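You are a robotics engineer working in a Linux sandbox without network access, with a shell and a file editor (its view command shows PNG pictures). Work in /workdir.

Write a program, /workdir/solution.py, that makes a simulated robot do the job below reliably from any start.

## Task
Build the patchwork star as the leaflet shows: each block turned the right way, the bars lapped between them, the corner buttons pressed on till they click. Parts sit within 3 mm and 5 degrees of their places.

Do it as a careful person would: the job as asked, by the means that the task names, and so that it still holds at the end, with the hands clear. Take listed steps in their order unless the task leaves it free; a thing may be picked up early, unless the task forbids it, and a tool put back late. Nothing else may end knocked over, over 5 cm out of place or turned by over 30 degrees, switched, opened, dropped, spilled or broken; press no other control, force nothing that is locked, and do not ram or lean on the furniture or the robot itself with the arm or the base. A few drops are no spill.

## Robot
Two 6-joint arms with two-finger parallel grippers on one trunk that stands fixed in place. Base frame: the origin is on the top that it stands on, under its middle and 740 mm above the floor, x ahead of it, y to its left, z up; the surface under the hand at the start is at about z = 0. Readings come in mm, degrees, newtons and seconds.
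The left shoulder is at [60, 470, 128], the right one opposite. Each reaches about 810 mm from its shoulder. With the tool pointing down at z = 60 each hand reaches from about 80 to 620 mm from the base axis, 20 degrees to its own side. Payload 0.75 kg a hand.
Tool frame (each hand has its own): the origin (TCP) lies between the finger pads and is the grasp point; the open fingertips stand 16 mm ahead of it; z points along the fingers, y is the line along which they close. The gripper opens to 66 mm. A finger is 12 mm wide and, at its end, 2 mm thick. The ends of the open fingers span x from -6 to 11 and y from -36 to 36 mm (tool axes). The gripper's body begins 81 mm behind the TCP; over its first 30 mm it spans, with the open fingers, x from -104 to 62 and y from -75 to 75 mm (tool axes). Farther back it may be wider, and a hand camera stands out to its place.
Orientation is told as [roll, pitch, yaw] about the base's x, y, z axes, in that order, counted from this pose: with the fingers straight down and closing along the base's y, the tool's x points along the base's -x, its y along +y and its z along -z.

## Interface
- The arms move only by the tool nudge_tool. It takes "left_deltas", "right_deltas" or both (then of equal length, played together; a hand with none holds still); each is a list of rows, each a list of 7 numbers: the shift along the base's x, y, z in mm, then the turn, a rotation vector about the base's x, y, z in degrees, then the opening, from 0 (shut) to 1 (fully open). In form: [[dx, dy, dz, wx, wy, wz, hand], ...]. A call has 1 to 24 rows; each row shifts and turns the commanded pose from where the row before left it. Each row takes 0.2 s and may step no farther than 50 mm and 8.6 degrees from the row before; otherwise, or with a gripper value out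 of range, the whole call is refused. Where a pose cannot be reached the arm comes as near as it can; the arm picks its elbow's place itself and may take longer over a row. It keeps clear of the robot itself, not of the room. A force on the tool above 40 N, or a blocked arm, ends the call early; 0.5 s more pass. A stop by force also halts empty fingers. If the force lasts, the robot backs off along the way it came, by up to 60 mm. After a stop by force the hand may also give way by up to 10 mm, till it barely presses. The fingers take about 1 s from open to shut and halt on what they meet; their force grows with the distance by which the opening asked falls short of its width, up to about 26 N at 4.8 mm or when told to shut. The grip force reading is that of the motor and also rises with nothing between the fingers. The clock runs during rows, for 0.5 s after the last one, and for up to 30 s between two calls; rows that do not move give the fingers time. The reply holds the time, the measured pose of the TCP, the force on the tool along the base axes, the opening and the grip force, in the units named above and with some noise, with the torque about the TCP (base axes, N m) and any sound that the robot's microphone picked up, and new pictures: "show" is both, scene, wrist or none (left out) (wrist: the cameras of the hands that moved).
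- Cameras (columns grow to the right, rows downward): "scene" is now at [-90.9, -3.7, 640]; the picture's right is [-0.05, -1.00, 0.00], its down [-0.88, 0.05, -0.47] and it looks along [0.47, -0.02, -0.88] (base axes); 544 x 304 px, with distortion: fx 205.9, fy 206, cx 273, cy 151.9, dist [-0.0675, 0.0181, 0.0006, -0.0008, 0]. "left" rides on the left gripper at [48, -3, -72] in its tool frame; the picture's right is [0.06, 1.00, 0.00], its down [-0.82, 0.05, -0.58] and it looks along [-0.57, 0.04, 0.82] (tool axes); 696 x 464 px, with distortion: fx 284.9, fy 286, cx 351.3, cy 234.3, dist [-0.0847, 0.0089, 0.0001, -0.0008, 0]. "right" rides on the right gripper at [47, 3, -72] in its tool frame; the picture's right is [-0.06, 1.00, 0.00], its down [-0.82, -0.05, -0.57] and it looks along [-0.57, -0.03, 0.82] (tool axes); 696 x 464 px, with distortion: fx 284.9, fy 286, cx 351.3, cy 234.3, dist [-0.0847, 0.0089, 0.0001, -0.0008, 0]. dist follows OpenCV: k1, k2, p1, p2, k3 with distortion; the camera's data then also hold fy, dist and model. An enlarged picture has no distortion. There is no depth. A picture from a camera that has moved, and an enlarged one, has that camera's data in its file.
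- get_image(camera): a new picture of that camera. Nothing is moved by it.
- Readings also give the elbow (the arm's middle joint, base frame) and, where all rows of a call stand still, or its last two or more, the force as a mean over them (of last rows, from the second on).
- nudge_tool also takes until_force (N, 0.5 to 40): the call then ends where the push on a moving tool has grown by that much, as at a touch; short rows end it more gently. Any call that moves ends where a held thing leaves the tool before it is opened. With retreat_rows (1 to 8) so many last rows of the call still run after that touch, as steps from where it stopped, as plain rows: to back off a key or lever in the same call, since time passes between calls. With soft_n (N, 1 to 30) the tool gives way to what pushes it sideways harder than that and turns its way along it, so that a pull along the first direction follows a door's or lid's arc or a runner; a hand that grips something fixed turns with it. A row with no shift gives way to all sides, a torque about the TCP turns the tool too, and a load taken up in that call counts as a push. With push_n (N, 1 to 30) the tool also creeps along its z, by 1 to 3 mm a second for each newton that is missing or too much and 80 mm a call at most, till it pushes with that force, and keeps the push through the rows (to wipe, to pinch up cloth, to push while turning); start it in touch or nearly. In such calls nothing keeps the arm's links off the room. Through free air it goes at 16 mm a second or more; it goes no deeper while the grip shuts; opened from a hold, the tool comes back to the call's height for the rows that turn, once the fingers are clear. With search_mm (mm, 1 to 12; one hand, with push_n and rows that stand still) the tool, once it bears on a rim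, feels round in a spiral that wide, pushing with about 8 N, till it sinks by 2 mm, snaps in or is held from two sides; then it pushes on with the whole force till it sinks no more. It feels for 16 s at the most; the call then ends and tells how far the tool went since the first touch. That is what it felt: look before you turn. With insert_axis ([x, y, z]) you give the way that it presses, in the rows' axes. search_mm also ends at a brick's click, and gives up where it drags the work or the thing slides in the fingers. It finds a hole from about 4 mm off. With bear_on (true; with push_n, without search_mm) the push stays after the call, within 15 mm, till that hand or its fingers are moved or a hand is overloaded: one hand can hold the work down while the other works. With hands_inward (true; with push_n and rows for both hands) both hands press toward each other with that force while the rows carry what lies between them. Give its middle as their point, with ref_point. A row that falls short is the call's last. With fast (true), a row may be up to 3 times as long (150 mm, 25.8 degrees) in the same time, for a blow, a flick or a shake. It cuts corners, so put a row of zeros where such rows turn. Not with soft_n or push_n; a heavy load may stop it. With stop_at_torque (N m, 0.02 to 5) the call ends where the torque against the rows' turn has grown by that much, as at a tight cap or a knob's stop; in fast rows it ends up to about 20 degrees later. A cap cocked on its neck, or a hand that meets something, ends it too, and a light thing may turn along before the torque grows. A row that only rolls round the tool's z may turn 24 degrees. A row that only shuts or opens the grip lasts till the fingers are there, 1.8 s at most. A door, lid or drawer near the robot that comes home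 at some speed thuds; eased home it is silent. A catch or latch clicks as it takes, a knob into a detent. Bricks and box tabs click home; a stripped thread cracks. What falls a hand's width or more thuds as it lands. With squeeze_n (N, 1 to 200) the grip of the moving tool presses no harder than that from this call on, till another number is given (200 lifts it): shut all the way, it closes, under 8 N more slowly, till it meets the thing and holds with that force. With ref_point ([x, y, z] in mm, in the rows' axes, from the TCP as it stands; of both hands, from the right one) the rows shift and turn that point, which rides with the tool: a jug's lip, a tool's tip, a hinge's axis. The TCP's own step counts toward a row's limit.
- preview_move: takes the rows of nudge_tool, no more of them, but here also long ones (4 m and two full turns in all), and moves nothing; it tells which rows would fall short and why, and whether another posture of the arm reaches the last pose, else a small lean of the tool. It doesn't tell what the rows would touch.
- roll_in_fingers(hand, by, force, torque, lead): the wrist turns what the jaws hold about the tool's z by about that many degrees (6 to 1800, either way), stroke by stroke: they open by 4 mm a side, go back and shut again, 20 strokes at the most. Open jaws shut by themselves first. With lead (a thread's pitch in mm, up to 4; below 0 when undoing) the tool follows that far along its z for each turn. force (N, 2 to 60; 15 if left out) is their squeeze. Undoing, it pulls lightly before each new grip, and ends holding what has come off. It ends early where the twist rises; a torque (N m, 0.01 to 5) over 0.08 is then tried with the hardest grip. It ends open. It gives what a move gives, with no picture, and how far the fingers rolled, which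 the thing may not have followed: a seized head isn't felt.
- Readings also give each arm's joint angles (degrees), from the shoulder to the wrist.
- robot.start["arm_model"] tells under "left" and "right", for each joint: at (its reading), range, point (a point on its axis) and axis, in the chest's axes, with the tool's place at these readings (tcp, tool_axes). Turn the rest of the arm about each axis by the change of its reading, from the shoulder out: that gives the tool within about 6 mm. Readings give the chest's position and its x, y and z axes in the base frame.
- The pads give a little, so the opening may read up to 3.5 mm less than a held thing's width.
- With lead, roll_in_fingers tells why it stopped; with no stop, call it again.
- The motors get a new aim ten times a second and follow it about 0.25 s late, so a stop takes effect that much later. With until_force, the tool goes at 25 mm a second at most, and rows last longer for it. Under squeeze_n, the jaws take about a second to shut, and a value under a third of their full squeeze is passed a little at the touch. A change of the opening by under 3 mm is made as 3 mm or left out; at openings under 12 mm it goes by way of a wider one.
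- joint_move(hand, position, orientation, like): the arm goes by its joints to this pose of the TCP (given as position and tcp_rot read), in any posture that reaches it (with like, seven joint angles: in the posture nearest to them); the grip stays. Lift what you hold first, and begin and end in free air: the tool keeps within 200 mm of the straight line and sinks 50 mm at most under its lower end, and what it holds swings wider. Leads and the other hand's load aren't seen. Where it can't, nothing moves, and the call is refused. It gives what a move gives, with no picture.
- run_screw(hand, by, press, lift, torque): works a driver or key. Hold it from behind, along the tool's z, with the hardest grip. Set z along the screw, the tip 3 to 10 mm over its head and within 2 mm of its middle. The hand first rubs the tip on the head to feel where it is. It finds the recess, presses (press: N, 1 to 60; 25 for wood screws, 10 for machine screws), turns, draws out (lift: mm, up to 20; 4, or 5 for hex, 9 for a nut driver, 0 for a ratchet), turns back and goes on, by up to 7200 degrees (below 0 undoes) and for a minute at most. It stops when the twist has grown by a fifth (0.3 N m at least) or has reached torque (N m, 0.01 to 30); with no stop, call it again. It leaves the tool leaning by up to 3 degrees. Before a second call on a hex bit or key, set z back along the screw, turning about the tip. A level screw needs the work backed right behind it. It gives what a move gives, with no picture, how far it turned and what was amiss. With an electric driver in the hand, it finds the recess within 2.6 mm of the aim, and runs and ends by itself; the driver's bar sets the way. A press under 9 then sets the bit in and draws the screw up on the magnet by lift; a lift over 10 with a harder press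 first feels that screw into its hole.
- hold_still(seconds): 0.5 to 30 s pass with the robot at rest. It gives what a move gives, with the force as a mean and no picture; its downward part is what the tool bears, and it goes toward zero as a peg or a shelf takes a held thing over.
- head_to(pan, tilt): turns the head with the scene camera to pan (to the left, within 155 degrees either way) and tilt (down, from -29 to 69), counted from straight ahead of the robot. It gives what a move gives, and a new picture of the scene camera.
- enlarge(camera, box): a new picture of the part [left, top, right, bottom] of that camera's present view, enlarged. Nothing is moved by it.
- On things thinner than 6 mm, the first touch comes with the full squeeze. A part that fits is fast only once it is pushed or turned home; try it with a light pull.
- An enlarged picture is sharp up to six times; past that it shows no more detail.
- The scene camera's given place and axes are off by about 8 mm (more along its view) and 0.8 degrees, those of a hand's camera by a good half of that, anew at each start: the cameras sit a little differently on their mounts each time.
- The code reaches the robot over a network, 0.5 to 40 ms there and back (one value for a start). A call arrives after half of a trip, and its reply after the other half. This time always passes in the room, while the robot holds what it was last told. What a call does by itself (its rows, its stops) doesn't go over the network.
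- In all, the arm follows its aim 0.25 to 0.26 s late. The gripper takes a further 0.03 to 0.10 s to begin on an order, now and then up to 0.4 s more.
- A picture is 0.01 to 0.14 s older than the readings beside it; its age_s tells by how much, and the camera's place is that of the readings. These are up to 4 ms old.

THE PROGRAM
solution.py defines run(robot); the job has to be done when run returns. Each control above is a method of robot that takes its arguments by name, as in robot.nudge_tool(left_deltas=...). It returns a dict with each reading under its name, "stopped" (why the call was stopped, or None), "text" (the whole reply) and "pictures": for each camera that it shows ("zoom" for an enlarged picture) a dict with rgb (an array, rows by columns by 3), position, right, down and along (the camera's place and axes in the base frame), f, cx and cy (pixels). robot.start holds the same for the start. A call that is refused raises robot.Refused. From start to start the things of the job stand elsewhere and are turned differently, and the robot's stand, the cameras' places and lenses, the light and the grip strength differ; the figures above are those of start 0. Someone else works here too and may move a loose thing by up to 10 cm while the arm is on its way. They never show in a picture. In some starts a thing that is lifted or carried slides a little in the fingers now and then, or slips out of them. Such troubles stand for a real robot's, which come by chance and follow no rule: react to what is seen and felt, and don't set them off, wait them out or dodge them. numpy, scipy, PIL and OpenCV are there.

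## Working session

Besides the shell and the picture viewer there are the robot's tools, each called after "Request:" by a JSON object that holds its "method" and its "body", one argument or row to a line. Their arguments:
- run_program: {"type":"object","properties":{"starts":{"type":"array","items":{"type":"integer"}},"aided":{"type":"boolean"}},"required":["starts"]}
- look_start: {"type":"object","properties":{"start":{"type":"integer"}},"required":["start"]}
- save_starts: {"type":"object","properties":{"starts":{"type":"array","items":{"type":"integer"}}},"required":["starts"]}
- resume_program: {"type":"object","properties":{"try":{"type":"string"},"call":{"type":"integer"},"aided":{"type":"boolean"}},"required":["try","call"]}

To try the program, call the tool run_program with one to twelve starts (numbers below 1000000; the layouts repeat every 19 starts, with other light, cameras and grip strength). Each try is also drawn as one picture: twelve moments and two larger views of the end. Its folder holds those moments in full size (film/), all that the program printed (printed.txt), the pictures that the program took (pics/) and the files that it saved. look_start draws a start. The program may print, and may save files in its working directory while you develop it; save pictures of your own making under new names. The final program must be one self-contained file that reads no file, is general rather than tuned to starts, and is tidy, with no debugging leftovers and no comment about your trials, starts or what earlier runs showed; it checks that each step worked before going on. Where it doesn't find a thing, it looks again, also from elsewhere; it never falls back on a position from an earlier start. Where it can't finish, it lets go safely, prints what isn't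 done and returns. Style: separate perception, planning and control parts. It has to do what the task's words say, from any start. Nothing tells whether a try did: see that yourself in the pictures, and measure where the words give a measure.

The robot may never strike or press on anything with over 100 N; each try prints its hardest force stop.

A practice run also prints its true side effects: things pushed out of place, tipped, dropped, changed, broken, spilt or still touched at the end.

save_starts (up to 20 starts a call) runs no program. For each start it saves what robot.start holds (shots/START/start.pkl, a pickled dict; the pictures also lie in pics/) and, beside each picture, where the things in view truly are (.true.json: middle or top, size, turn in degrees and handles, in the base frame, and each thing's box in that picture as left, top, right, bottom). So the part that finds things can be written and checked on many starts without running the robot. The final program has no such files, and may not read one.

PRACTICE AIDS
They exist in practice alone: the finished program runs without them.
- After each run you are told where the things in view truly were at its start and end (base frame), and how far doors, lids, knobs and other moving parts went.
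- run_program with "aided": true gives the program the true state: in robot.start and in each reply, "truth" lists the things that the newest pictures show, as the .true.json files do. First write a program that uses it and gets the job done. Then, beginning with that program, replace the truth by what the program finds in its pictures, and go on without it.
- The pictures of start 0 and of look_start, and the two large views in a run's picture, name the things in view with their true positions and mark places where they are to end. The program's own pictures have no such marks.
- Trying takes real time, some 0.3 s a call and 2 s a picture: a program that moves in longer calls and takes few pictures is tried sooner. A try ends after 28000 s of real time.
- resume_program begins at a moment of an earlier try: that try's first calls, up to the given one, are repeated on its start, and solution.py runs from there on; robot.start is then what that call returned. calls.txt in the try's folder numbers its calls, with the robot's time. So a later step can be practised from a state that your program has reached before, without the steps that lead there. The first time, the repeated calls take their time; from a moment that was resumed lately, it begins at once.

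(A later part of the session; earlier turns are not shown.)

```bash
cd /workdir && cat src/37_track.py src/40_calibrate.py src/50_plan.py src/60_arm.py
```

```text
# ======================================================================================
# Perception: following the board and a held part
# ======================================================================================


def track_board(picture, world, others):
    """The fit of the board near its last known pose."""
    shifts = sorted(itertools.product((0, -6, 6), repeat=2), key=np.linalg.norm)
    return best_fit((refine([picture], world.assembly(), world.board @ level_pose(*shift), (3, 3, 2, 0.3, 0.3, 1), others)
                     for shift in shifts), 0.82)


def track_held(picture, kind, guess):
    """The fit of a part in the fingers; it is taken to have tipped only where that explains the picture better.

    A dark bar's plain top does not tell the hand's camera how far it lies along itself, so that is left as it is.
    """
    spin = 0.01 if kind is BUTTON else 3
    spread = (0.1 if kind is DARK else 3, 3, 3, 0.2, 3 if kind.family == "bar" else 0.2, spin)
    firm = best_fit((refine([picture], kind.pieces, guess, spread, reaches=reaches)
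                     for reaches in ((5, 3), (14, 4), (28, 12, 4))), 0.9)
    if firm.quality > 0.9:
        return firm
    loose = refine([picture], kind.pieces, guess, (4, 4, 4, 5, 5, spin), reaches=(28, 12, 4))
    return loose if loose.quality > firm.quality + 0.1 else firm


def track_along(picture, from_head, kind, guess, others):
    """The fit of a held bar in the pictures of the hand and of the head together."""
    places = [refine([picture, from_head], kind.pieces, guess @ level_pose(along, 0), (3, 1, 2, 0.2, 2, 1), others, (5, 3)).place
              for along in (0, -3, 3)]
    fits = [(fit_edges([from_head], kind.pieces, place, [0.01] * 6, others, 3), place) for place in places]
    fit, place = max(fits, key=lambda pair: pair[0].quality)
    return Fit(place, fit.points, fit.quality)


def track_seated(picture, kind, seat, others):
    """The fit of a part that stands on or over its seat."""
    spread = (0.5, 0.5, 3, 0.3 if kind.family == "bar" else 1, 2, 0.01 if kind is BUTTON else 0.5)
    return best_fit((refine([picture], kind.pieces, shifted(seat, lift * UP), spread, others, (6, 3))
                     for lift in (0, 4, 8, 12)), 0.85)


def end_heights(kind, place, seat):
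    """How high the lower and the higher end of a part stand over its seat."""
    offset = inverse(seat) @ place
    return offset[2, 3] + np.array([-1, 1]) * abs(offset[2, 0]) * (RIM if kind.family == "bar" else 0)


def misplacement(kind, place, seat):
    """How far a part is from its seat: (x, y, height of its higher end, turn), along the seat's axes."""
    offset = inverse(seat) @ place
    return np.r_[offset[:2, 3], end_heights(kind, place, seat)[1], 0 if kind is BUTTON else yaw_of(offset)]

# ======================================================================================
# Perception: learning the arms' errors from their views of the board
# ======================================================================================


def sight_board(picture, pieces, guess):
    """Fits the board in a hand camera's picture, also where the camera points some degrees off."""
    turns = sorted(itertools.product((0, -4, 4, -8, 8), repeat=2), key=np.linalg.norm)
    places = (picture.place @ twist_pose((0, 0, 0, *turn, 0)) @ inverse(picture.place) @ guess for turn in turns)
    return best_fit((refine([picture], pieces, place, (20, 20, 20, 5, 5, 5), reaches=(20, 10)) for place in places), 0.8)


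class Calibration:
    """Finds the errors of both arm models, and the board's true pose, that explain all views at once."""

    BOARD_SPREAD = np.array([20, 20, 0.5, 3])
    NOISE = 0.007

    def __init__(self, start, board):
        self.models = {hand: ArmModel(start, hand) for hand in HANDS}
        self.first_board, self.shift, self.views = board, np.zeros(4), []

    @property
    def board(self):
        return self.first_board @ level_pose(*self.shift)

    def board_in_camera(self, hand, q):
        return inverse(self.models[hand].tool(q) @ self.models[hand].mount) @ self.board

    def add(self, hand, q, picture, pieces):
        fit = sight_board(picture, pieces, picture.place @ self.board_in_camera(hand, q))
        if fit.quality > 0.7:
            points = fit.points[::max(1, len(fit.points) // 25)]
            seen = carry(inverse(picture.place) @ fit.place, points)
            self.views.append((hand, q, points, seen[:, :2] / seen[:, 2:]))
            start = np.concatenate([model.errors for model in self.models.values()] + [self.shift])
            self._misfit(least_squares(self._misfit, start, max_nfev=6).x)

    def _misfit(self, values):
        for model, errors in zip(self.models.values(), np.split(values[:-4], len(HANDS))):
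            model.errors = errors
        self.shift = values[-4:]
        priors = [model.errors / model.SPREAD for model in self.models.values()] + [self.shift / self.BOARD_SPREAD]
        return np.concatenate(priors + [self._view_misfit(*view) for view in self.views])

    def _view_misfit(self, hand, q, points, slopes):
        seen = carry(self.board_in_camera(hand, q), points)
        return (seen[:, :2] / seen[:, 2:] - slopes).ravel() / self.NOISE

    def sound(self):
        """Whether each arm has had enough views, and all of them agree."""
        return (all(sum(view[0] == hand for view in self.views) >= 5 for hand in HANDS)
                and all(np.sqrt(np.mean(self._view_misfit(*view) ** 2)) < 1 for view in self.views))

# ======================================================================================
# Planning: grips, relays and ways clear of everything on the table
# ======================================================================================

PAD_POINT = np.array([2.5, 0.0, 9.0])
FINGERTIP = np.array([2.5, 0.0, 15.3])
TIP_REACH = 6.3
CARRY_HEIGHT = 72.0
ROBOT_FEET = [(Shape(cylinders=[(0, 0, 45, 0, 700), (60, 470, 105, 0, 150), (60, -470, 105, 0, 150)], step=100),
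               np.eye(4))]


@dataclass(frozen=True)
class Handling:
    """How a family of parts is gripped; short_of_seat is left to go when the fingertips reach its neighbours."""

    width: float
    taking_gap: float
    leaving_gap: float
    tip_height: float
    short_of_seat: float
    yaw_step: int
    lean_costs: tuple


HANDLING = {
    "block": Handling(2 * BLOCK_HALF, 66, 61, 5.5, 0, 90, ((12, 0), (24, 0), (0, 0.3), (-12, 2))),
    "bar": Handling(2 * BAR_HALF_WIDTH, 31, 24, 15, 5, 180, ((0, 0), (10, 0), (22, 3), (-12, 1))),
    "button": Handling(2 * BUTTON_RADIUS, 37, 30, 2.5, 0, 20, ((12, 0), (0, 0.3), (24, 0.3))),
}


def grip_pose(kind, yaw, lean):
    """The tool's pose in the frame of the part that it holds."""
    slant = np.radians(abs(lean))
    height = HANDLING[kind.family].tip_height + TIP_REACH * (np.cos(slant) + np.sin(slant))
    return tool_pose((0, 0, height), yaw, lean) @ pose(-PAD_POINT)


def box_points(low, high, step):
    points = lattice(*(np.linspace(a, b, int((b - a) / step) + 2) for a, b in zip(low, high)))
    return points[((points == low) | (points == high)).any(1)]


def finger_points():
    rows = []
    for z in (15.5, 13, 10, 6, 1, -5, -12, -20, -30, -40, -52):
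        half, thick = 6.3 + 0.4 * (15.5 - z), np.interp(-z, (-16, 16, 52), (2, 13, 24))
        rows.append(lattice(np.linspace(-half, half, 7) + PAD_POINT[0], (0, thick), [z]))
    return np.vstack(rows)


FINGER = finger_points()
PALM_PIECES = [box_points((-24, -76, -111), (18, 76, -78), 20), box_points((-112, -24, -135), (-30, 24, -94), 16),
               box_points((30, -14, -110), (62, 14, -70), 16), box_points((-45, -45, -245), (45, 45, -111), 30)]
PALM = np.vstack(PALM_PIECES)
JOINT_HOUSING = box_points((-40, -40, -40), (40, 40, 40), 100)


def hand_points(gap):
    finger = FINGER + (0, gap / 2, 0)
    return np.vstack([finger, finger * (1, -1, 1), PALM])


def clearance(points, bodies, enough=12.0):
    """The least distance from the points to the bodies, up to what is enough."""
    least = enough
    for shape, where in bodies:
        local = (points - where[:3, 3]) @ where[:3, :3]
        near = ((local > shape.low - least) & (local < shape.high + least)).all(1)
        if near.any():
            least = min(least, shape.distance(local[near]).min())
        if least < 0:
            break
    return least


def at_carry_height(tool, place):
    """The tool's pose straight over a part at this place, high enough to clear all that is built."""
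    return shifted(tool, (CARRY_HEIGHT - place[2, 3]) * UP)


def rest_pose(hand):
    return tool_pose((280, 470 if hand == "left" else -470, 260), 0, 0)


def joint_route(first, last, fractions):
    return [first + fraction * (last - first) for fraction in fractions]


@dataclass
class Move:
    """One hand takes a part with a grip and sets it down at a goal: on a slot, or on the table for a new grip."""

    hand: str
    part: Part
    grip: np.ndarray
    goal: np.ndarray
    slot: Slot
    cost: float

    @property
    def manner(self):
        return self.hand, self.part.kind, round(tilt_of(self.grip))


class Planner:
    RELAY_COST, FAILURE_COST, COSTLY = 1.5, 2.5, 10.0

    def __init__(self, world, kinematics):
        self.world, self.kinematics = world, kinematics
        self.failures = []

    def stances(self, hand, kind, place, gap, bodies):
        """The cost of each grip (yaw, lean) with which a hand can come down on a part at this place."""
        kinematics, handling, costs = self.kinematics[hand], HANDLING[kind.family], {}
        if np.linalg.norm((place[:3, 3] - kinematics.shoulder)[:2]) > 700:
            return costs
        points, bodies = hand_points(gap), bodies + ROBOT_FEET
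        for yaw, (lean, lean_cost) in itertools.product(range(0, 360, handling.yaw_step), handling.lean_costs):
            low = place @ grip_pose(kind, yaw, lean)
            tools = (low, at_carry_height(low, place))
            margin = min(kinematics.margin(kinematics.solve(tool)) for tool in tools)
            if margin > 3:
                room = clearance(np.vstack([carry(tool, points) for tool in tools]), bodies)
                if room > 1.5:
                    costs[yaw, lean] = lean_cost / 2 + 8 / margin + 5 / room
        return costs

    def pairings(self, hand, part, takes, goal, leaves, slot):
        """Moves that join a way to take the part with a way to leave it at the goal."""
        moves = [Move(hand, part, grip_pose(part.kind, yaw, lean), goal @ level_pose(0, 0, 0, later - yaw), slot, a + b)
                 for (yaw, lean), a in takes.items() for (later, same), b in leaves.items()
                 if same == lean and (later - yaw) % part.kind.symmetry == 0]
        for move in moves:
            move.cost += self.FAILURE_COST * self.failures.count(move.manner)
        return moves

    def takes(self, hand, part):
        gap = HANDLING[part.kind.family].taking_gap
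        return self.stances(hand, part.kind, part.place, gap, self.world.bodies(without=part))

    def leaves(self, hand, slot):
        """Grips to fill a slot; the farther out the arm works, the less finely it moves."""
        handling = HANDLING[slot.kind.family]
        goal = shifted(self.world.board @ slot.local, handling.short_of_seat * UP)
        reach = np.linalg.norm((goal[:3, 3] - self.kinematics[hand].shoulder)[:2])
        costs = self.stances(hand, slot.kind, goal, handling.leaving_gap, self.world.bodies())
        return {grip: cost + reach / 100 + max(0, reach - 590) / 8 for grip, cost in costs.items()}

    def next_move(self, parts, slots, busy_hand):
        """The best move that brings one of the parts to one of the slots, or toward it."""
        takes = {(hand, part): self.takes(hand, part) for hand in HANDS for part in parts}
        leaves = {(hand, slot): self.leaves(hand, slot) for hand in HANDS for slot in slots}
        pairs = [(part, slot) for part in parts for slot in slots if part.kind is slot.kind]
        moves = [move for hand in HANDS for part, slot in pairs for move in
                 self.pairings(hand, part, takes[hand, part], self.world.board @ slot.local, leaves[hand, slot], slot)]
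        if all(move.cost > self.COSTLY for move in moves):
            pairs.sort(key=lambda pair: sum(min([99, *(cost for hand in HANDS for cost in costs[hand, key].values())])
                                            for costs, key in zip((takes, leaves), pair)))
            moves += next(filter(None, (self.relays(part, slot, takes, leaves) for part, slot in pairs)), [])
        return min(moves, key=lambda move: move.cost + (move.hand != busy_hand), default=None)

    def free_spots(self, part):
        """Poses on the open table in front of the robot at which the part has room all round."""
        bodies = self.world.bodies(without=part) + ROBOT_FEET
        yaws = {"block": (0, 45), "bar": range(0, 180, 30), "button": [0]}[part.kind.family]
        spots = [level_pose(x, y, 0, yaw) for x, y, _ in lattice(np.arange(100, 470, 30), np.arange(-390, 391, 30), [0])
                 for yaw in yaws]
        spots = [spot for spot in spots if clearance(carry(spot, part.kind.shape.points[::3]), bodies, 24) >= 20]
        return [spot @ level_pose(0, 0, 0, yaw) for spot in spots for yaw in range(0, part.kind.symmetry, 90)
                if yaw == 0 or part.kind.family == "block"]

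    def relays(self, part, slot, takes, leaves):
        """Moves to a spot on the table from which some hand can bring the part to the slot."""
        bodies, gap = self.world.bodies(without=part), HANDLING[part.kind.family].taking_gap
        goal, moves = self.world.board @ slot.local, []
        if not any(takes[hand, part] for hand in HANDS) or not any(leaves[hand, slot] for hand in HANDS):
            return moves
        for spot in sorted(self.free_spots(part), key=lambda each: np.linalg.norm(each[:2, 3] - (160, 0))):
            there = {hand: self.stances(hand, part.kind, spot, gap, bodies) for hand in HANDS}
            firsts = [move for hand in HANDS for move in self.pairings(hand, part, takes[hand, part], spot, there[hand], None)]
            seconds = [move.cost for hand in HANDS for move in self.pairings(hand, part, there[hand], goal, leaves[hand, slot], slot)]
            if firsts and seconds:
                moves.append(min(firsts, key=lambda move: move.cost))
                moves[-1].cost += min(seconds) + self.RELAY_COST
            if len(moves) >= 16:
                break
        return moves

    def putting_down(self, hand, cargo, spots):
        """A move that sets what a hand holds on one of these spots of the table."""
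        kinematics, grip, bodies = self.kinematics[hand], inverse(cargo.place), self.world.bodies() + ROBOT_FEET
        points, moves = hand_points(HANDLING[cargo.kind.family].taking_gap), []
        for spot, turn in itertools.product(spots, range(0, 360, max(cargo.kind.symmetry, 45))):
            goal = spot @ level_pose(0, 0, 0, turn)
            tools = (goal @ grip, at_carry_height(goal @ grip, goal))
            margin = min(kinematics.margin(kinematics.solve(tool)) for tool in tools)
            if margin > 8 and clearance(np.vstack([carry(tool, points) for tool in tools]), bodies) > 8:
                moves.append(Move(hand, cargo, grip, goal, None, np.linalg.norm(goal[:2, 3] - (200, 0)) / 100 + 20 / margin))
        return min(moves, key=lambda move: move.cost, default=None)

    def way(self, hand, first, last, points, route):
        """Stations, as joint angles, on a way from first to last on which the hand's points touch nothing."""
        kinematics, bodies = self.kinematics[hand], self.world.bodies() + ROBOT_FEET
        ends = [kinematics.forward(angles) for angles in (first, last)]

        def room(stations):
            steps = [angles for a, b in zip([first] + stations, stations)
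                     for angles in route(a, b, np.linspace(0.04, 0.96, 24))]
            if min(map(kinematics.margin, steps)) < -4:
                return -np.inf
            return clearance(np.vstack([carry(kinematics.forward(angles), points) for angles in steps]), bodies, 14)

        detours = [[]]
        for shift in ((-50, 0, 20), (-100, 0, 30), (0, 0, 50), (-160, 0, 40), (60, 0, 30)):
            near_first, near_last = (kinematics.solve(shifted(tool, shift)) for tool in ends)
            detours += [vias for vias in ([near_last], [near_first], [near_first, near_last])
                        if all(kinematics.margin(via) > 0 for via in vias)]
        best, most = [], -np.inf
        for vias in detours:
            found = room(vias + [last])
            if found > most + 1:
                best, most = vias, found
            if most >= 13:
                break
        return best + [last] if most > 0 else None

    def viewpoints(self, hand, mount, count=7):
        """Joint angles, as unlike each other as can be, from which the hand's camera sees the board."""
        kinematics, options = self.kinematics[hand], []
        points, bodies = hand_points(66), self.world.bodies() + ROBOT_FEET
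        for yaw, lean, roll, distance in itertools.product(range(-180, 180, 30), (0, 20, 40), (-25, 0, 25), (210, 290)):
            turn = rotation((0, 0, yaw)) @ rotation((roll, 0, 0)) @ rotation((0, lean, 0)) @ FINGERS_DOWN
            tool = pose(self.world.board[:3, 3] - turn @ carry(mount, distance * np.array([0, -0.29, 0.96])), turn)
            angles, placed = kinematics.solve(tool), carry(tool, points)
            if (kinematics.margin(angles) > 8 and abs(angles[5]) < 150 and placed[:, 2].min() > 95
                    and clearance(placed, bodies, 50) > 45):
                options.append(angles)
        weighted = np.array(options) * (1, 1, 1, 1, 1, 0.4)
        chosen = [np.argmin(np.linalg.norm(weighted - weighted.mean(0), axis=1))]
        while len(chosen) < count:
            chosen.append(np.argmax(np.min([np.linalg.norm(weighted - weighted[index], axis=1) for index in chosen], 0)))
        return [options[chosen[0]]] + sorted((options[index] for index in chosen[1:]), key=lambda angles: angles[5])

# ======================================================================================
# Control: one soft arm
# ======================================================================================

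FULL_GAP = 66.0


class Setback(Exception):
    """A step did not work out; the job takes stock and goes on from there."""


class Arm:
    """Drives one arm to true poses, allowing for its sag and for the friction of its joints.

    The robot takes only steps of its commanded pose, so aim is an estimate of that pose as joint angles.
    A joint starts to move once its aim leads by more than its PLAY.
    """

    PLAY = np.array([0.2, 0.85, 0.5, 0.2, 0.28, 0.25])
    SAG = np.array([0, 0.16, 0.04, 0.5, 0.5, 0])
    FINEST = np.array([0.03, 0.03, 0.04, 0.08, 0.08, 0.08])
    ROW_SHIFT, ROW_TURN, ROWS = 32.0, 7.0, 24

    def __init__(self, robot, hand):
        self.robot, self.hand = robot, hand
        self.model = ArmModel(robot.start, hand)
        self.kinematics = self.model.kinematics
        self.note(robot.start)
        self.aim = self.holding_aim(self.q)
        self.opening = min(1.0, self.gap / FULL_GAP)
        self.clicks = 0
        self.cargo = None

    def note(self, reply):
        self.reply = reply
        self.q = self.kinematics.read(reply, self.hand)
        self.angles = self.model.true_angles(self.q)
        self.tool = self.kinematics.forward(self.angles)
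        self.gap = reply[self.hand + "_finger_gap"]
        self.force = np.array(reply[self.hand + "_force"], float)

    def points(self):
        """Points on the outside of the hand and of what it carries, in the tool's frame."""
        points = hand_points(max(self.gap, self.opening * FULL_GAP))
        if self.cargo:
            points = np.vstack([points, carry(self.cargo.place, self.cargo.kind.shape.points[::3])])
        return points

    def fingers(self):
        return [carry(self.tool, corners) for side in (-1, 1) for corners in finger_corners(self.gap, side)]

    def outline(self):
        """The whole arm as convex pieces, each given by its corners in the room."""
        elbow, wrist, _, _ = self.kinematics.chain(self.angles)
        links = [np.vstack([end + JOINT_HOUSING, elbow + JOINT_HOUSING]) for end in (self.kinematics.shoulder, wrist)]
        return self.fingers() + [carry(self.tool, piece) for piece in PALM_PIECES] + links

    def holding_aim(self, q):
        return q - self.SAG * self.kinematics.load(q)

    def command(self, aims, **options):
        """Sends one row for each aim."""
        poses = [self.kinematics.forward(aim) for aim in [self.aim] + list(aims)]
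        rows = [[*map(float, last[:3, 3] - first[:3, 3]), *map(float, rotation_vector(last[:3, :3] @ first[:3, :3].T)),
                 float(self.opening)] for first, last in zip(poses, poses[1:])]
        for begin in range(0, len(rows), self.ROWS):
            part = rows[begin:begin + self.ROWS]
            self.note(self.robot.nudge_tool(**{self.hand + "_deltas": part}, **options))
            self.aim = np.array(aims[begin + len(part) - 1])
            self.clicks += any(sound in str(self.reply.get("heard")) for sound in ("snap", "click"))
            if self.reply["stopped"]:
                self.aim = self.q.copy()
                raise Setback(f"the {self.hand} arm was stopped: {self.reply['stopped']}")

    def follow(self, way, touching=False):
        """Moves along a list of true joint angles, one row each; in free air, learns where the aim stands."""
        expected, heading, aims = self.q, np.zeros(6), []
        for angles in way:
            goal = self.model.readings(angles)
            heading = np.sign(goal - expected) * (abs(goal - expected) > self.FINEST)
            expected = np.where(heading != 0, goal, expected)
            aims.append(self.holding_aim(expected) + self.PLAY * heading)
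        before = self.q
        self.command(aims)
        if touching:
            return
        lead = self.aim - self.holding_aim(self.q)
        moved = (heading != 0) & (abs(self.q - before) > self.FINEST)
        likely = np.where(moved, 0.35 * lead + 0.65 * self.PLAY * heading, lead)
        self.aim = self.aim - lead + np.clip(likely, -1.2 * self.PLAY, 1.2 * self.PLAY)

    def rows_between(self, first, last, route, pace=1.0):
        """True joint angles, row by row, from first to last, with a gentle end."""
        for count in itertools.count(1):
            fractions = np.arange(1, count + 1) / count
            way = route(first, last, fractions + 0.5 * fractions ** 2 * (1 - fractions))
            if any(angles is None for angles in way):
                raise Setback(f"the {self.hand} arm cannot reach that far")
            poses = [self.kinematics.forward(angles) for angles in [first] + way]
            steps = np.array([pose_twist(inverse(a) @ b) for a, b in zip(poses, poses[1:])]).reshape(-1, 2, 3)
            if (np.linalg.norm(steps, axis=2) < pace * np.array([self.ROW_SHIFT, self.ROW_TURN])).all():
                return way

    def travel(self, stations, route):
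        stations = [self.angles] + list(stations)
        self.follow([angles for first, last in zip(stations, stations[1:])
                     for angles in self.rows_between(first, last, route)])

    def angles_for(self, tool):
        angles = self.kinematics.solve(tool)
        if self.kinematics.margin(angles) < -4:
            raise Setback(f"the {self.hand} arm cannot reach that far")
        return angles

    def move(self, tool, pace=0.5, touching=False):
        self.follow(self.rows_between(self.angles, self.angles_for(tool), self.kinematics.route, pace), touching)

    def rise_to(self, height):
        """Moves straight up, slowly at first, till the hand and its cargo are at this height over the table."""
        way = height - carry(self.tool, self.points())[:, 2].min()
        while way > 3 and self.kinematics.margin(self.kinematics.solve(shifted(self.tool, way * UP))) < -4:
            way -= 2
        if way > 3:
            route = self.kinematics.route
            clear, top = (self.angles_for(shifted(self.tool, rise * UP)) for rise in (min(way, 30), way))
            self.follow(self.rows_between(self.angles, clear, route, 0.25) + self.rows_between(clear, top, route, 0.5))

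    def nudge(self, *twists, **options):
        """Shifts and turns the aim, one row for each twist, along the room's axes and about the tool's middle."""
        aims, tool = [], self.kinematics.forward(self.model.true_angles(self.aim))
        for twist in twists:
            tool = pose(tool[:3, 3] + twist[:3], rotation(twist[3:]) @ tool[:3, :3])
            aims.append(self.model.readings(self.angles_for(tool)))
        self.command(aims, **options)

    def settle(self, tool, tolerance=1.5, tries=4):
        """Moves to a pose close by, and corrects until the tool is there."""
        for _ in range(tries):
            error = pose_twist(inverse(self.tool) @ tool)
            if np.linalg.norm(error[:3]) < tolerance and np.linalg.norm(error[3:]) < tolerance / 2:
                break
            self.move(tool)

    def open_to(self, gap):
        self.opening = float(np.clip(gap / FULL_GAP, 0, 1))
        self.command([self.aim] * 2)

    def relax(self):
        """Stops pushing."""
        self.command([self.holding_aim(self.q)])

    def picture(self, pushing=False):
        """A picture of the hand's camera, taken at rest."""
        self.command([self.aim if pushing else self.holding_aim(self.q)], show="wrist")
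        return Picture(self.reply["pictures"][self.hand], self.tool @ self.model.mount, self.fingers())
```

```bash
cd /workdir && cat src/70_workshop.py src/80_handle.py src/90_job.py dev/rec.py
```

```text
# ======================================================================================
# Control: looking, taking and setting down
# ======================================================================================


class Workshop:
    """The robot at its table: keeps the picture of the world up to date and moves the hands through it."""

    HEAD_TILT = 55
    OVERVIEW_SLOPES, OVERVIEW_FOCAL = np.array([0.88, 0.46]), 600

    def __init__(self, robot):
        self.robot = robot
        self.arms = {hand: Arm(robot, hand) for hand in HANDS}
        self.world = World()
        self.planner = Planner(self.world, {hand: arm.kinematics for hand, arm in self.arms.items()})
        self.head, self.head_correction = None, np.eye(4)
        self.whites = {}
        self.busy = None

    def turn_head(self, pan):
        data = self.robot.head_to(pan=pan, tilt=self.HEAD_TILT)["pictures"]["scene"]
        self.head = Picture(data, camera_pose(data) @ self.head_correction)

    def enlarged(self, corners):
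        box = np.clip([corners.min(0), corners.max(0)], 0, self.head.size).astype(int).ravel().tolist()
        return self.robot.enlarge(camera="scene", box=box)["pictures"]["zoom"]

    def head_picture(self, data):
        return Picture(data, self.head.place, self.busy.outline() if self.busy else ())

    def overview(self, pan=0):
        """A sharp picture of the table from the head, joined from four enlarged ones."""
        self.turn_head(pan)
        middle, half = self.head.middle, self.head.focal * self.OVERVIEW_SLOPES
        tiles = [matched(self.enlarged(np.array([middle - 4 * np.array(side), middle + half * side])), self.head)
                 for side in itertools.product((-1, 1), repeat=2)]
        picture = self.head_picture(stitched(tiles, self.OVERVIEW_FOCAL))
        self.whites["scene"] = table_colour([picture])
        return ColourView(picture, self.whites["scene"])

    def close_up(self, points):
        """An enlarged picture from the head that takes in these points."""
        if not self.head.sees(points).all():
            self.turn_head(float(np.degrees(np.arctan2(*points.mean(0)[1::-1])) / 2))
        return self.head_picture(self.enlarged(self.head.project(points)))

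    def look_for_board(self):
        """Returns an overview that shows the board, and the board's pose in it."""
        for pan in (0, 20, -20):
            view = self.overview(pan)
            fit = find_board(view, self.world)
            if fit.quality > 0.7:
                return view, fit.place
        raise Setback("the board is not to be seen")

    def aligned(self, view, seen_board):
        """The same view, with the camera put where the board's known pose says that it is."""
        view.picture.place = self.world.board @ inverse(seen_board) @ view.picture.place
        return ColourView(view.picture, self.whites["scene"])

    def calibrate(self):
        """Learns the errors of both arms and of the head camera; begins anew if the board is moved meanwhile."""
        self.rest()
        view, seen = self.look_for_board()
        for _ in range(3):
            self.world.board = levelled(seen)
            self.world.fixtures = find_leaflets(self.aligned(view, seen))
            calibration, before = Calibration(self.robot.start, self.world.board), seen
            for hand, arm in self.arms.items():
                pictures = []
                for angles in self.planner.viewpoints(hand, arm.model.mount):
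                    self.go(arm, arm.kinematics.forward(angles), route=joint_route)
                    pictures.append(arm.picture())
                    calibration.add(hand, arm.q, pictures[-1], self.world.assembly())
                self.whites[hand] = table_colour(pictures)
            self.rest()
            view, seen = self.look_for_board()
            if calibration.sound() and np.abs(pose_twist(inverse(before) @ seen)).max() < 3:
                for hand, arm in self.arms.items():
                    arm.model = calibration.models[hand]
                    arm.note(arm.reply)
                self.world.board = levelled(calibration.board)
                self.head_correction = inverse(view.picture.place) @ self.world.board @ inverse(seen) @ view.picture.place
                return
        raise Setback("the arms' views of the board do not agree")

    def glance(self):
        """Finds the board anew and returns the overview."""
        view, seen = self.look_for_board()
        self.world.board = levelled(seen)
        return self.aligned(view, seen)

    def survey(self):
        """Finds the board, the leaflets and all loose parts anew."""
        self.rest()
        view = self.glance()
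        self.world.fixtures, self.world.parts = find_leaflets(view), []
        for pan in (None, -25, 25):
            if pan is not None and self.world.missing():
                view = self.overview(pan)
                fit = fit_edges([view.picture], self.world.assembly(), self.world.board, HEAD_SPREAD)
                view = self.aligned(view, fit.place) if fit.quality > 0.7 else view
            self.world.parts += [Part(part.kind, levelled(part.place))
                                 for part in find_parts(view, self.world.missing(), self.world.bodies())]

    def rest(self):
        for hand, arm in self.arms.items():
            if np.linalg.norm(arm.tool[:3, 3] - rest_pose(hand)[:3, 3]) > 40:
                self.swing(arm, rest_pose(hand))
        self.busy = None

    def go(self, arm, tool, route=None):
        """Brings a hand to a pose; the other hand makes room first."""
        if self.busy not in (None, arm):
            self.rest()
        self.busy = arm
        self.swing(arm, tool, route)

    def swing(self, arm, tool, route=None):
        route = route or arm.kinematics.route
        stations = self.planner.way(arm.hand, arm.angles, arm.angles_for(tool), arm.points(), route)
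        if not stations:
            raise Setback(f"the {arm.hand} hand finds no free way")
        arm.travel(stations, route)

    def view(self, arm):
        return ColourView(arm.picture(), self.whites[arm.hand])


class Handler:
    """Carries out one planned move."""

    TRIMS = ((0, 0), (0, 0), (1.5, 0), (-1.5, 0), (0, 1), (0, -1), (3, 0), (-3, 0))
    LIGHT_PUSH, FIRM_PUSH, HARD_PUSH = 8.0, 18.0, 30.0

    def __init__(self, workshop, move):
        self.workshop, self.world, self.move = workshop, workshop.world, move
        self.arm, self.kind, self.slot = workshop.arms[move.hand], move.part.kind, move.slot
        self.handling = HANDLING[self.kind.family]
        self.seat, self.seat_on_board = move.goal, inverse(self.world.board) @ move.goal
        self.clicks = self.arm.clicks

    @property
    def place(self):
        return self.arm.tool @ self.arm.cargo.place

    @property
    def error(self):
        return misplacement(self.kind, self.place, self.seat)

    @property
    def ends(self):
        return end_heights(self.kind, self.place, self.seat)

    @property
    def clicked(self):
        return self.arm.clicks > self.clicks

    def over_seat(self, height, aside=(0, 0)):
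        return self.seat @ level_pose(*aside, height) @ inverse(self.arm.cargo.place)

    def carry_out(self):
        if not self.arm.cargo:
            self.take()
        self.workshop.go(self.arm, self.over_seat(CARRY_HEIGHT - self.seat[2, 3]))
        if self.slot:
            self.fit_in()
            self.make_sure()
        else:
            self.set_down()

    def see_part(self, guess, reaches, tolerance):
        """Measures where the part to be taken lies for this hand."""
        view, others, place = self.workshop.view(self.arm), self.world.bodies(without=self.move.part), guess
        for reach in reaches:
            place, score = fit_part(view, self.kind, place, others, reach, (8, 8, 5, 0.3, 0.3, 5))
        keep('hover', hand=self.arm.hand, kind=self.kind.name, cam=view.picture.place, tool=self.arm.tool, place=place, board=self.world.board, filled=[x.filled for x in self.world.slots])  #DBG
        dbg('hover', round(score, 2), pose_twist(inverse(guess) @ place))  #DBG
        if score < 0.6 or np.linalg.norm(place[:2, 3] - guess[:2, 3]) > tolerance or not turned_right(view, self.kind, place):
            raise Setback(f"the {self.kind.name} is not where it was")
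        return level_pose(*place[:3, 3], yaw_of(guess if self.kind is BUTTON else place))

    def see_held(self, picture):
        """Measures how the part sits in the fingers."""
        if self.arm.gap < self.handling.width - 4:
            raise Setback(f"the {self.kind.name} has slipped out")
        fit = track_held(picture, self.kind, self.place)
        dbg('  held', round(fit.quality, 2), pose_twist(inverse(self.place) @ fit.place))  #DBG
        if fit.quality < 0.5:
            raise Setback(f"the {self.kind.name} sits badly in the fingers")
        self.arm.cargo.place = inverse(self.arm.tool) @ fit.place

    def see_board(self, picture):
        """Measures where the board, and with it the seat, stands for this hand."""
        fit = track_board(picture, self.world, [(self.kind.shape, self.place if self.arm.cargo else self.seat)])
        dbg('  board', round(fit.quality, 2), len(fit.points), pose_twist(inverse(self.world.board) @ fit.place))  #DBG
        if fit.quality < 0.6:
            raise Setback("the board is not where it was")
        self.world.board, self.seat = levelled(fit.place), fit.place @ self.seat_on_board
        return fit.place

    def look(self, pushing=False, with_head=False):
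        """Measures the held part and the seat in one picture; the head can tell better where a bar's ends are."""
        picture = self.arm.picture(pushing)
        self.see_held(picture)
        board = self.see_board(picture)
        keep('look', hand=self.arm.hand, kind=self.kind.name, cam=picture.place, tool=self.arm.tool, place=self.place, board=board, seat=self.seat, filled=[x.filled for x in self.world.slots])  #DBG
        dbg('look', self.error, self.arm.force)  #DBG
        if with_head:
            from_head = self.workshop.close_up(carry(self.seat, lattice((-135, 135), (-45, 45), (0, 70))))
            fit = refine([from_head], self.world.assembly(), board, HEAD_SPREAD, [(self.kind.shape, self.place)], (20, 6))
            from_head.place = board @ inverse(fit.place) @ from_head.place
            held = track_along(picture, from_head, self.kind, self.place, self.world.bodies())
            keep('head', cam=from_head.place, place=held.place, outline=self.arm.outline())  #DBG
            dbg('head', round(fit.quality, 2), round(held.quality, 2), len(held.points), pose_twist(inverse(self.place) @ held.place))  #DBG
            if min(fit.quality, held.quality) > 0.6:
                self.arm.cargo.place = inverse(self.arm.tool) @ held.place

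    def take(self):
        arm, part, grip = self.arm, self.move.part, self.move.grip
        arm.opening = self.handling.taking_gap / FULL_GAP
        self.workshop.go(arm, at_carry_height(part.place @ grip, part.place))
        place = self.see_part(part.place, (24, 8), 16)
        arm.settle(shifted(place @ grip, (self.kind.height - self.handling.tip_height + 10) * UP), 2.5)
        place = self.see_part(place, (8,), 6)
        arm.move(shifted(place @ grip, UP), 0.3)
        arm.settle(place @ grip, 1.5, 2)
        dbg('at part', pose_twist(inverse(place @ grip) @ arm.tool), arm.force)  #DBG
        held = inverse(arm.tool) @ place
        arm.open_to(0)
        dbg('gripped', arm.gap, arm.force)  #DBG
        if abs(arm.gap - self.handling.width + 1) > 3:
            arm.open_to(self.handling.taking_gap)
            raise Setback(f"the fingers did not close on the {self.kind.name}")
        self.world.parts.remove(part)
        arm.cargo = Part(self.kind, held)
        arm.rise_to(CARRY_HEIGHT)
        self.see_held(arm.picture())

    def let_go(self):
        self.arm.relax()
        self.arm.open_to(self.handling.leaving_gap)
        self.arm.cargo = None
        self.arm.rise_to(CARRY_HEIGHT + self.handling.tip_height)

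    def set_down(self):
        self.see_held(self.arm.picture())
        self.arm.move(self.over_seat(8))
        self.arm.move(self.over_seat(-2), 0.15, touching=True)
        dbg('down', self.error, self.arm.force)  #DBG
        if self.error[2] > 5:
            raise Setback(f"something lies where the {self.kind.name} was to be put down")
        self.world.parts.append(Part(self.kind, levelled(self.place)))
        self.let_go()

    def fit_in(self):
        """Lines the part up over its seat and sinks it; where it catches, draws it out and aims a little aside."""
        arm, top = self.arm, self.slot.catches[0]
        by_fixed_bar = self.kind.family == "block" and self.slot.local[1, 3] > PITCH / 2
        aside = self.seat_on_board[:2, :2].T @ (0, -3 * by_fixed_bar)
        self.look()
        arm.settle(self.over_seat(max(top, BAR_HEIGHT * by_fixed_bar) + 15, aside), 2)
        for attempt, trim in enumerate(self.TRIMS):
            arm.move(self.over_seat(top + 9, aside))
            self.look(with_head=self.kind is DARK)
            for height in (top + 5.5, top + 2):
                arm.move(self.over_seat(height, trim))
            dbg('ready', self.error, arm.force)  #DBG
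            if all(self.sink_past(catch, trim) for catch in self.slot.catches):
                self.sink_home()
                dbg('RESULT', self.kind.name, self.slot.local[:2, 3], 'tries', attempt + 1)  #DBG
                self.let_go()
                return
            self.draw_out(top + 15)
        raise Setback(f"the {self.kind.name} does not go in")

    def sink_past(self, catch, trim):
        """Lowers the part a little below the height of a catch; tells whether it slid past."""
        for depth in (3, 5, 7, 9):
            if self.ends.mean() < catch - 2.2 or self.arm.force[2] > self.LIGHT_PUSH:
                break
            self.arm.move(self.over_seat(catch - depth, trim), 0.07, touching=True)
            dbg('tap', self.error, self.arm.force)  #DBG
        if self.kind.family == "bar":
            self.look(pushing=True)
        low, high = self.ends
        return low + high < 2 * (catch - 1.8) and high - low < 3.5

    def sink_home(self):
        """Lowers the part down its guides till the fingers can go no lower, or a button clicks."""
        end = self.handling.short_of_seat
        for goal in (end, end - 2):
            if self.error[2] > end + 0.8 and self.arm.force[2] < self.LIGHT_PUSH:
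                self.arm.move(self.over_seat(goal, self.error[:2] / 2), 0.1, touching=True)
                dbg('sink', self.error, self.arm.force)  #DBG
        if self.kind is BUTTON:
            self.bear_down(self.FIRM_PUSH)

    def draw_out(self, height):
        """Lifts the part off its guides; a bar is kept level on the way, or it would wedge on a pin."""
        for _ in range(8 * (self.kind.family == "bar")):
            low, high = self.ends
            if low > self.slot.catches[0]:
                break
            if self.arm.force[2] < -self.LIGHT_PUSH:
                self.let_go()
                raise Setback(f"the {self.kind.name} is stuck")
            self.arm.move(self.over_seat(max(high + 3, low + 7), self.error[:2]), 0.15, touching=True)
            self.look()
        self.arm.move(self.over_seat(height, self.error[:2]), 0.25)

    def bear_down(self, push):
        """Pushes down, giving way to the side, till a click or till the push is reached."""
        arm = self.arm
        for _ in range(20):
            if self.clicked or arm.force[2] > push:
                break
            sideways = np.linalg.norm(arm.force[:2])
            arm.nudge((*(0.5 * arm.force[:2] * max(0.0, 1 - 4 / (sideways + 1e-9))), -2, 0, 0, 0))
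            dbg('bear', arm.tool[:3, 3], arm.force, 'CLICK' * self.clicked)  #DBG

    def see_seated(self):
        picture = self.arm.picture()
        board = self.see_board(picture)
        fit = track_seated(picture, self.kind, self.seat, [(shape, board @ local) for shape, local in self.world.assembly()])
        keep('check', hand=self.arm.hand, kind=self.kind.name, cam=picture.place, tool=self.arm.tool, place=fit.place, board=board, seat=self.seat, filled=[x.filled for x in self.world.slots])  #DBG
        dbg('CHECK', round(fit.quality, 2), pose_twist(inverse(self.seat) @ fit.place))  #DBG
        return fit

    def make_sure(self):
        """Looks at the part that was let go, and presses it home if it stands proud or has not clicked."""
        fit = self.see_seated()
        x, y, height, turn = misplacement(self.kind, fit.place, self.seat)
        if self.kind is BUTTON and self.clicked:
            self.slot.filled = True
        elif fit.quality > 0.5 and np.hypot(x, y) < 2.5 and abs(turn) < 3:
            self.slot.filled = self.kind is not BUTTON and height < 2.0 or self.press_home() or self.press_home()
        if not self.slot.filled:
            raise Setback(f"the {self.kind.name} does not sit in its place")

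    def press_home(self):
        """Presses on the part's top, a bar's toward both ends; tells whether it was felt to sit down."""
        spots = (-PITCH, PITCH) if self.kind.family == "bar" else (0,)
        return max([self.press(along) for along in spots]) < 2.0 or self.kind is BUTTON and self.clicked

    def press(self, along):
        """Presses with the shut fingertips; returns how far over its height in the finished star they met the part."""
        arm, turn = self.arm, self.arm.tool[:3, :3]
        spot = carry(self.seat, (along, 0, self.kind.height))
        tool = pose(spot - turn @ FINGERTIP, turn)
        arm.open_to(0)
        arm.settle(shifted(tool, 22 * UP), 2)
        arm.move(shifted(tool, 9 * UP), 0.2, touching=True)
        if arm.force[2] < self.LIGHT_PUSH:
            arm.move(shifted(tool, 2 * UP), 0.1, touching=True)
        self.bear_down(self.HARD_PUSH if self.kind is BUTTON else 1.5 * self.LIGHT_PUSH)
        self.see_board(arm.picture(pushing=True))
        height = carry(inverse(self.seat) @ arm.tool, FINGERTIP)[2] - self.kind.height
        dbg('press', height, arm.force, 'CLICK' * self.clicked)  #DBG
        arm.relax()
        arm.rise_to(CARRY_HEIGHT + self.handling.tip_height)
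        return height

# ======================================================================================
# The job
# ======================================================================================


class Job:
    """Fills the slots step by step; after a setback it takes stock and plans anew."""

    MOST_SETBACKS = 14

    def __init__(self, robot):
        self.workshop = Workshop(robot)
        self.world, self.planner = self.workshop.world, self.workshop.planner

    def build(self):
        self.workshop.calibrate()
        for _ in range(self.MOST_SETBACKS):
            try:
                self.take_stock()
                while self.world.open_slots():
                    self.make_move()
                return
            except Setback as setback:
                dbg('SETBACK', setback)  #DBG
                print(f"Setback: {setback}.")

    def make_move(self):
        snapshot(self.workshop)  #DBG
        slots, busy = self.world.next_slots(), self.workshop.busy
        parts = [part for part in self.world.parts if any(part.kind is slot.kind for slot in slots)]
        move = self.planner.next_move(parts, slots, busy and busy.hand)
        if move is None:
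            raise Setback(f"no {slots[0].kind.family} is to be had")
        dbg('MOVE', move.hand, move.part.kind.name, move.part.place[:2, 3], move.slot and move.slot.local[:2, 3], 'lean', round(180 - tilt_of(move.grip)), 'reach', round(np.linalg.norm((move.goal[:3, 3] - self.planner.kinematics[move.hand].shoulder)[:2])))  #DBG
        self.planner.failures.append(move.manner)
        Handler(self.workshop, move).carry_out()
        self.planner.failures.clear()

    def take_stock(self):
        """Lifts the hands clear, looks the table over, and puts down what a hand still holds."""
        for arm in self.workshop.arms.values():
            if arm.cargo and arm.gap < HANDLING[arm.cargo.kind.family].width - 4:
                arm.cargo = None
            elif not arm.cargo and arm.opening == 0 and arm.gap > 8:
                arm.open_to(arm.gap + 10)
            arm.rise_to(CARRY_HEIGHT)
            if arm is self.workshop.busy: arm.picture()  #DBG
            if arm.cargo:
                self.put_down(arm)
        self.workshop.survey()
        dbg('SURVEY', len(self.world.parts), len(self.world.open_slots()))  #DBG
        if self.world.missing():
            snapshot(self.workshop)  #DBG
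            raise RuntimeError(f"lost {[kind.name for kind in self.world.missing()]}")

    def put_down(self, arm):
        view = self.workshop.glance()
        spots = [spot for spot in self.planner.free_spots(arm.cargo) if view.bare(arm.cargo.kind, spot)]
        move = self.planner.putting_down(arm.hand, arm.cargo, spots)
        if move is None:
            raise Setback(f"there is no room to put the {arm.cargo.kind.name} down")
        Handler(self.workshop, move).carry_out()


def run(robot):
    robot = Rec(robot)  #DBG
    job = Job(robot)
    try:
        job.build()
        job.workshop.rest()
        job.workshop.overview()  #DBG
    except Exception:
        print(traceback.format_exc()[-500:])
    print(len(job.world.open_slots()), 'open')
    robot.save()  #DBG
import pickle, time, traceback
np.set_printoptions(suppress=True,precision=2,linewidth=200)
REC=[]
def dbg(*a):
    with open('dbg.txt','a') as f: print(len(REC[0].log)-1 if REC else '',*[round(v,2) if isinstance(v,float) else v for v in a],file=f)
class Rec:
    """development wrapper: logs every call"""
    def __init__(s,robot):
        s.robot=robot; s.start=robot.start; s.Refused=robot.Refused; s.t0=time.time(); s.tag=None
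        s.log=[('start',{},s.strip(robot.start),None)]; s.extra=lambda:{}; REC[:]=[s]; s.notes=[]
    def strip(s,r):
        o={k:v for k,v in r.items() if k!='pictures'}
        o['pictures']={c:{k:(v if k!='rgb' else cv2.imencode('.png',v)[1]) for k,v in p.items()} for c,p in r.get('pictures',{}).items()}
        return o
    def __getattr__(s,name):
        def f(**kw):
            r=getattr(s.robot,name)(**kw)
            s.log.append((name,kw,s.strip(r),dict(tag=s.tag,t=time.time()-s.t0,**s.extra())))
            return r
        return f
    def save(s): pickle.dump(s.log,open('log.pkl','wb')); pickle.dump(s.notes,open('notes.pkl','wb')); print('real time',round(time.time()-s.t0))
def keep(what,**kw): REC[0].notes.append((len(REC[0].log)-1,what,kw))
def snapshot(w):
    keep('state',board=w.world.board,filled=[s.filled for s in w.world.slots],parts=[(p.kind.name,p.place) for p in w.world.parts],
         fixtures=[(s.boxes,T) for s,T in w.world.fixtures],errors={h:a.model.errors for h,a in w.arms.items()},
         mounts={h:a.model.rated_mount for h,a in w.arms.items()},aims={h:a.aim for h,a in w.arms.items()},
         head=w.head_correction,whites=dict(w.whites),busy=w.busy and w.busy.hand)
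```

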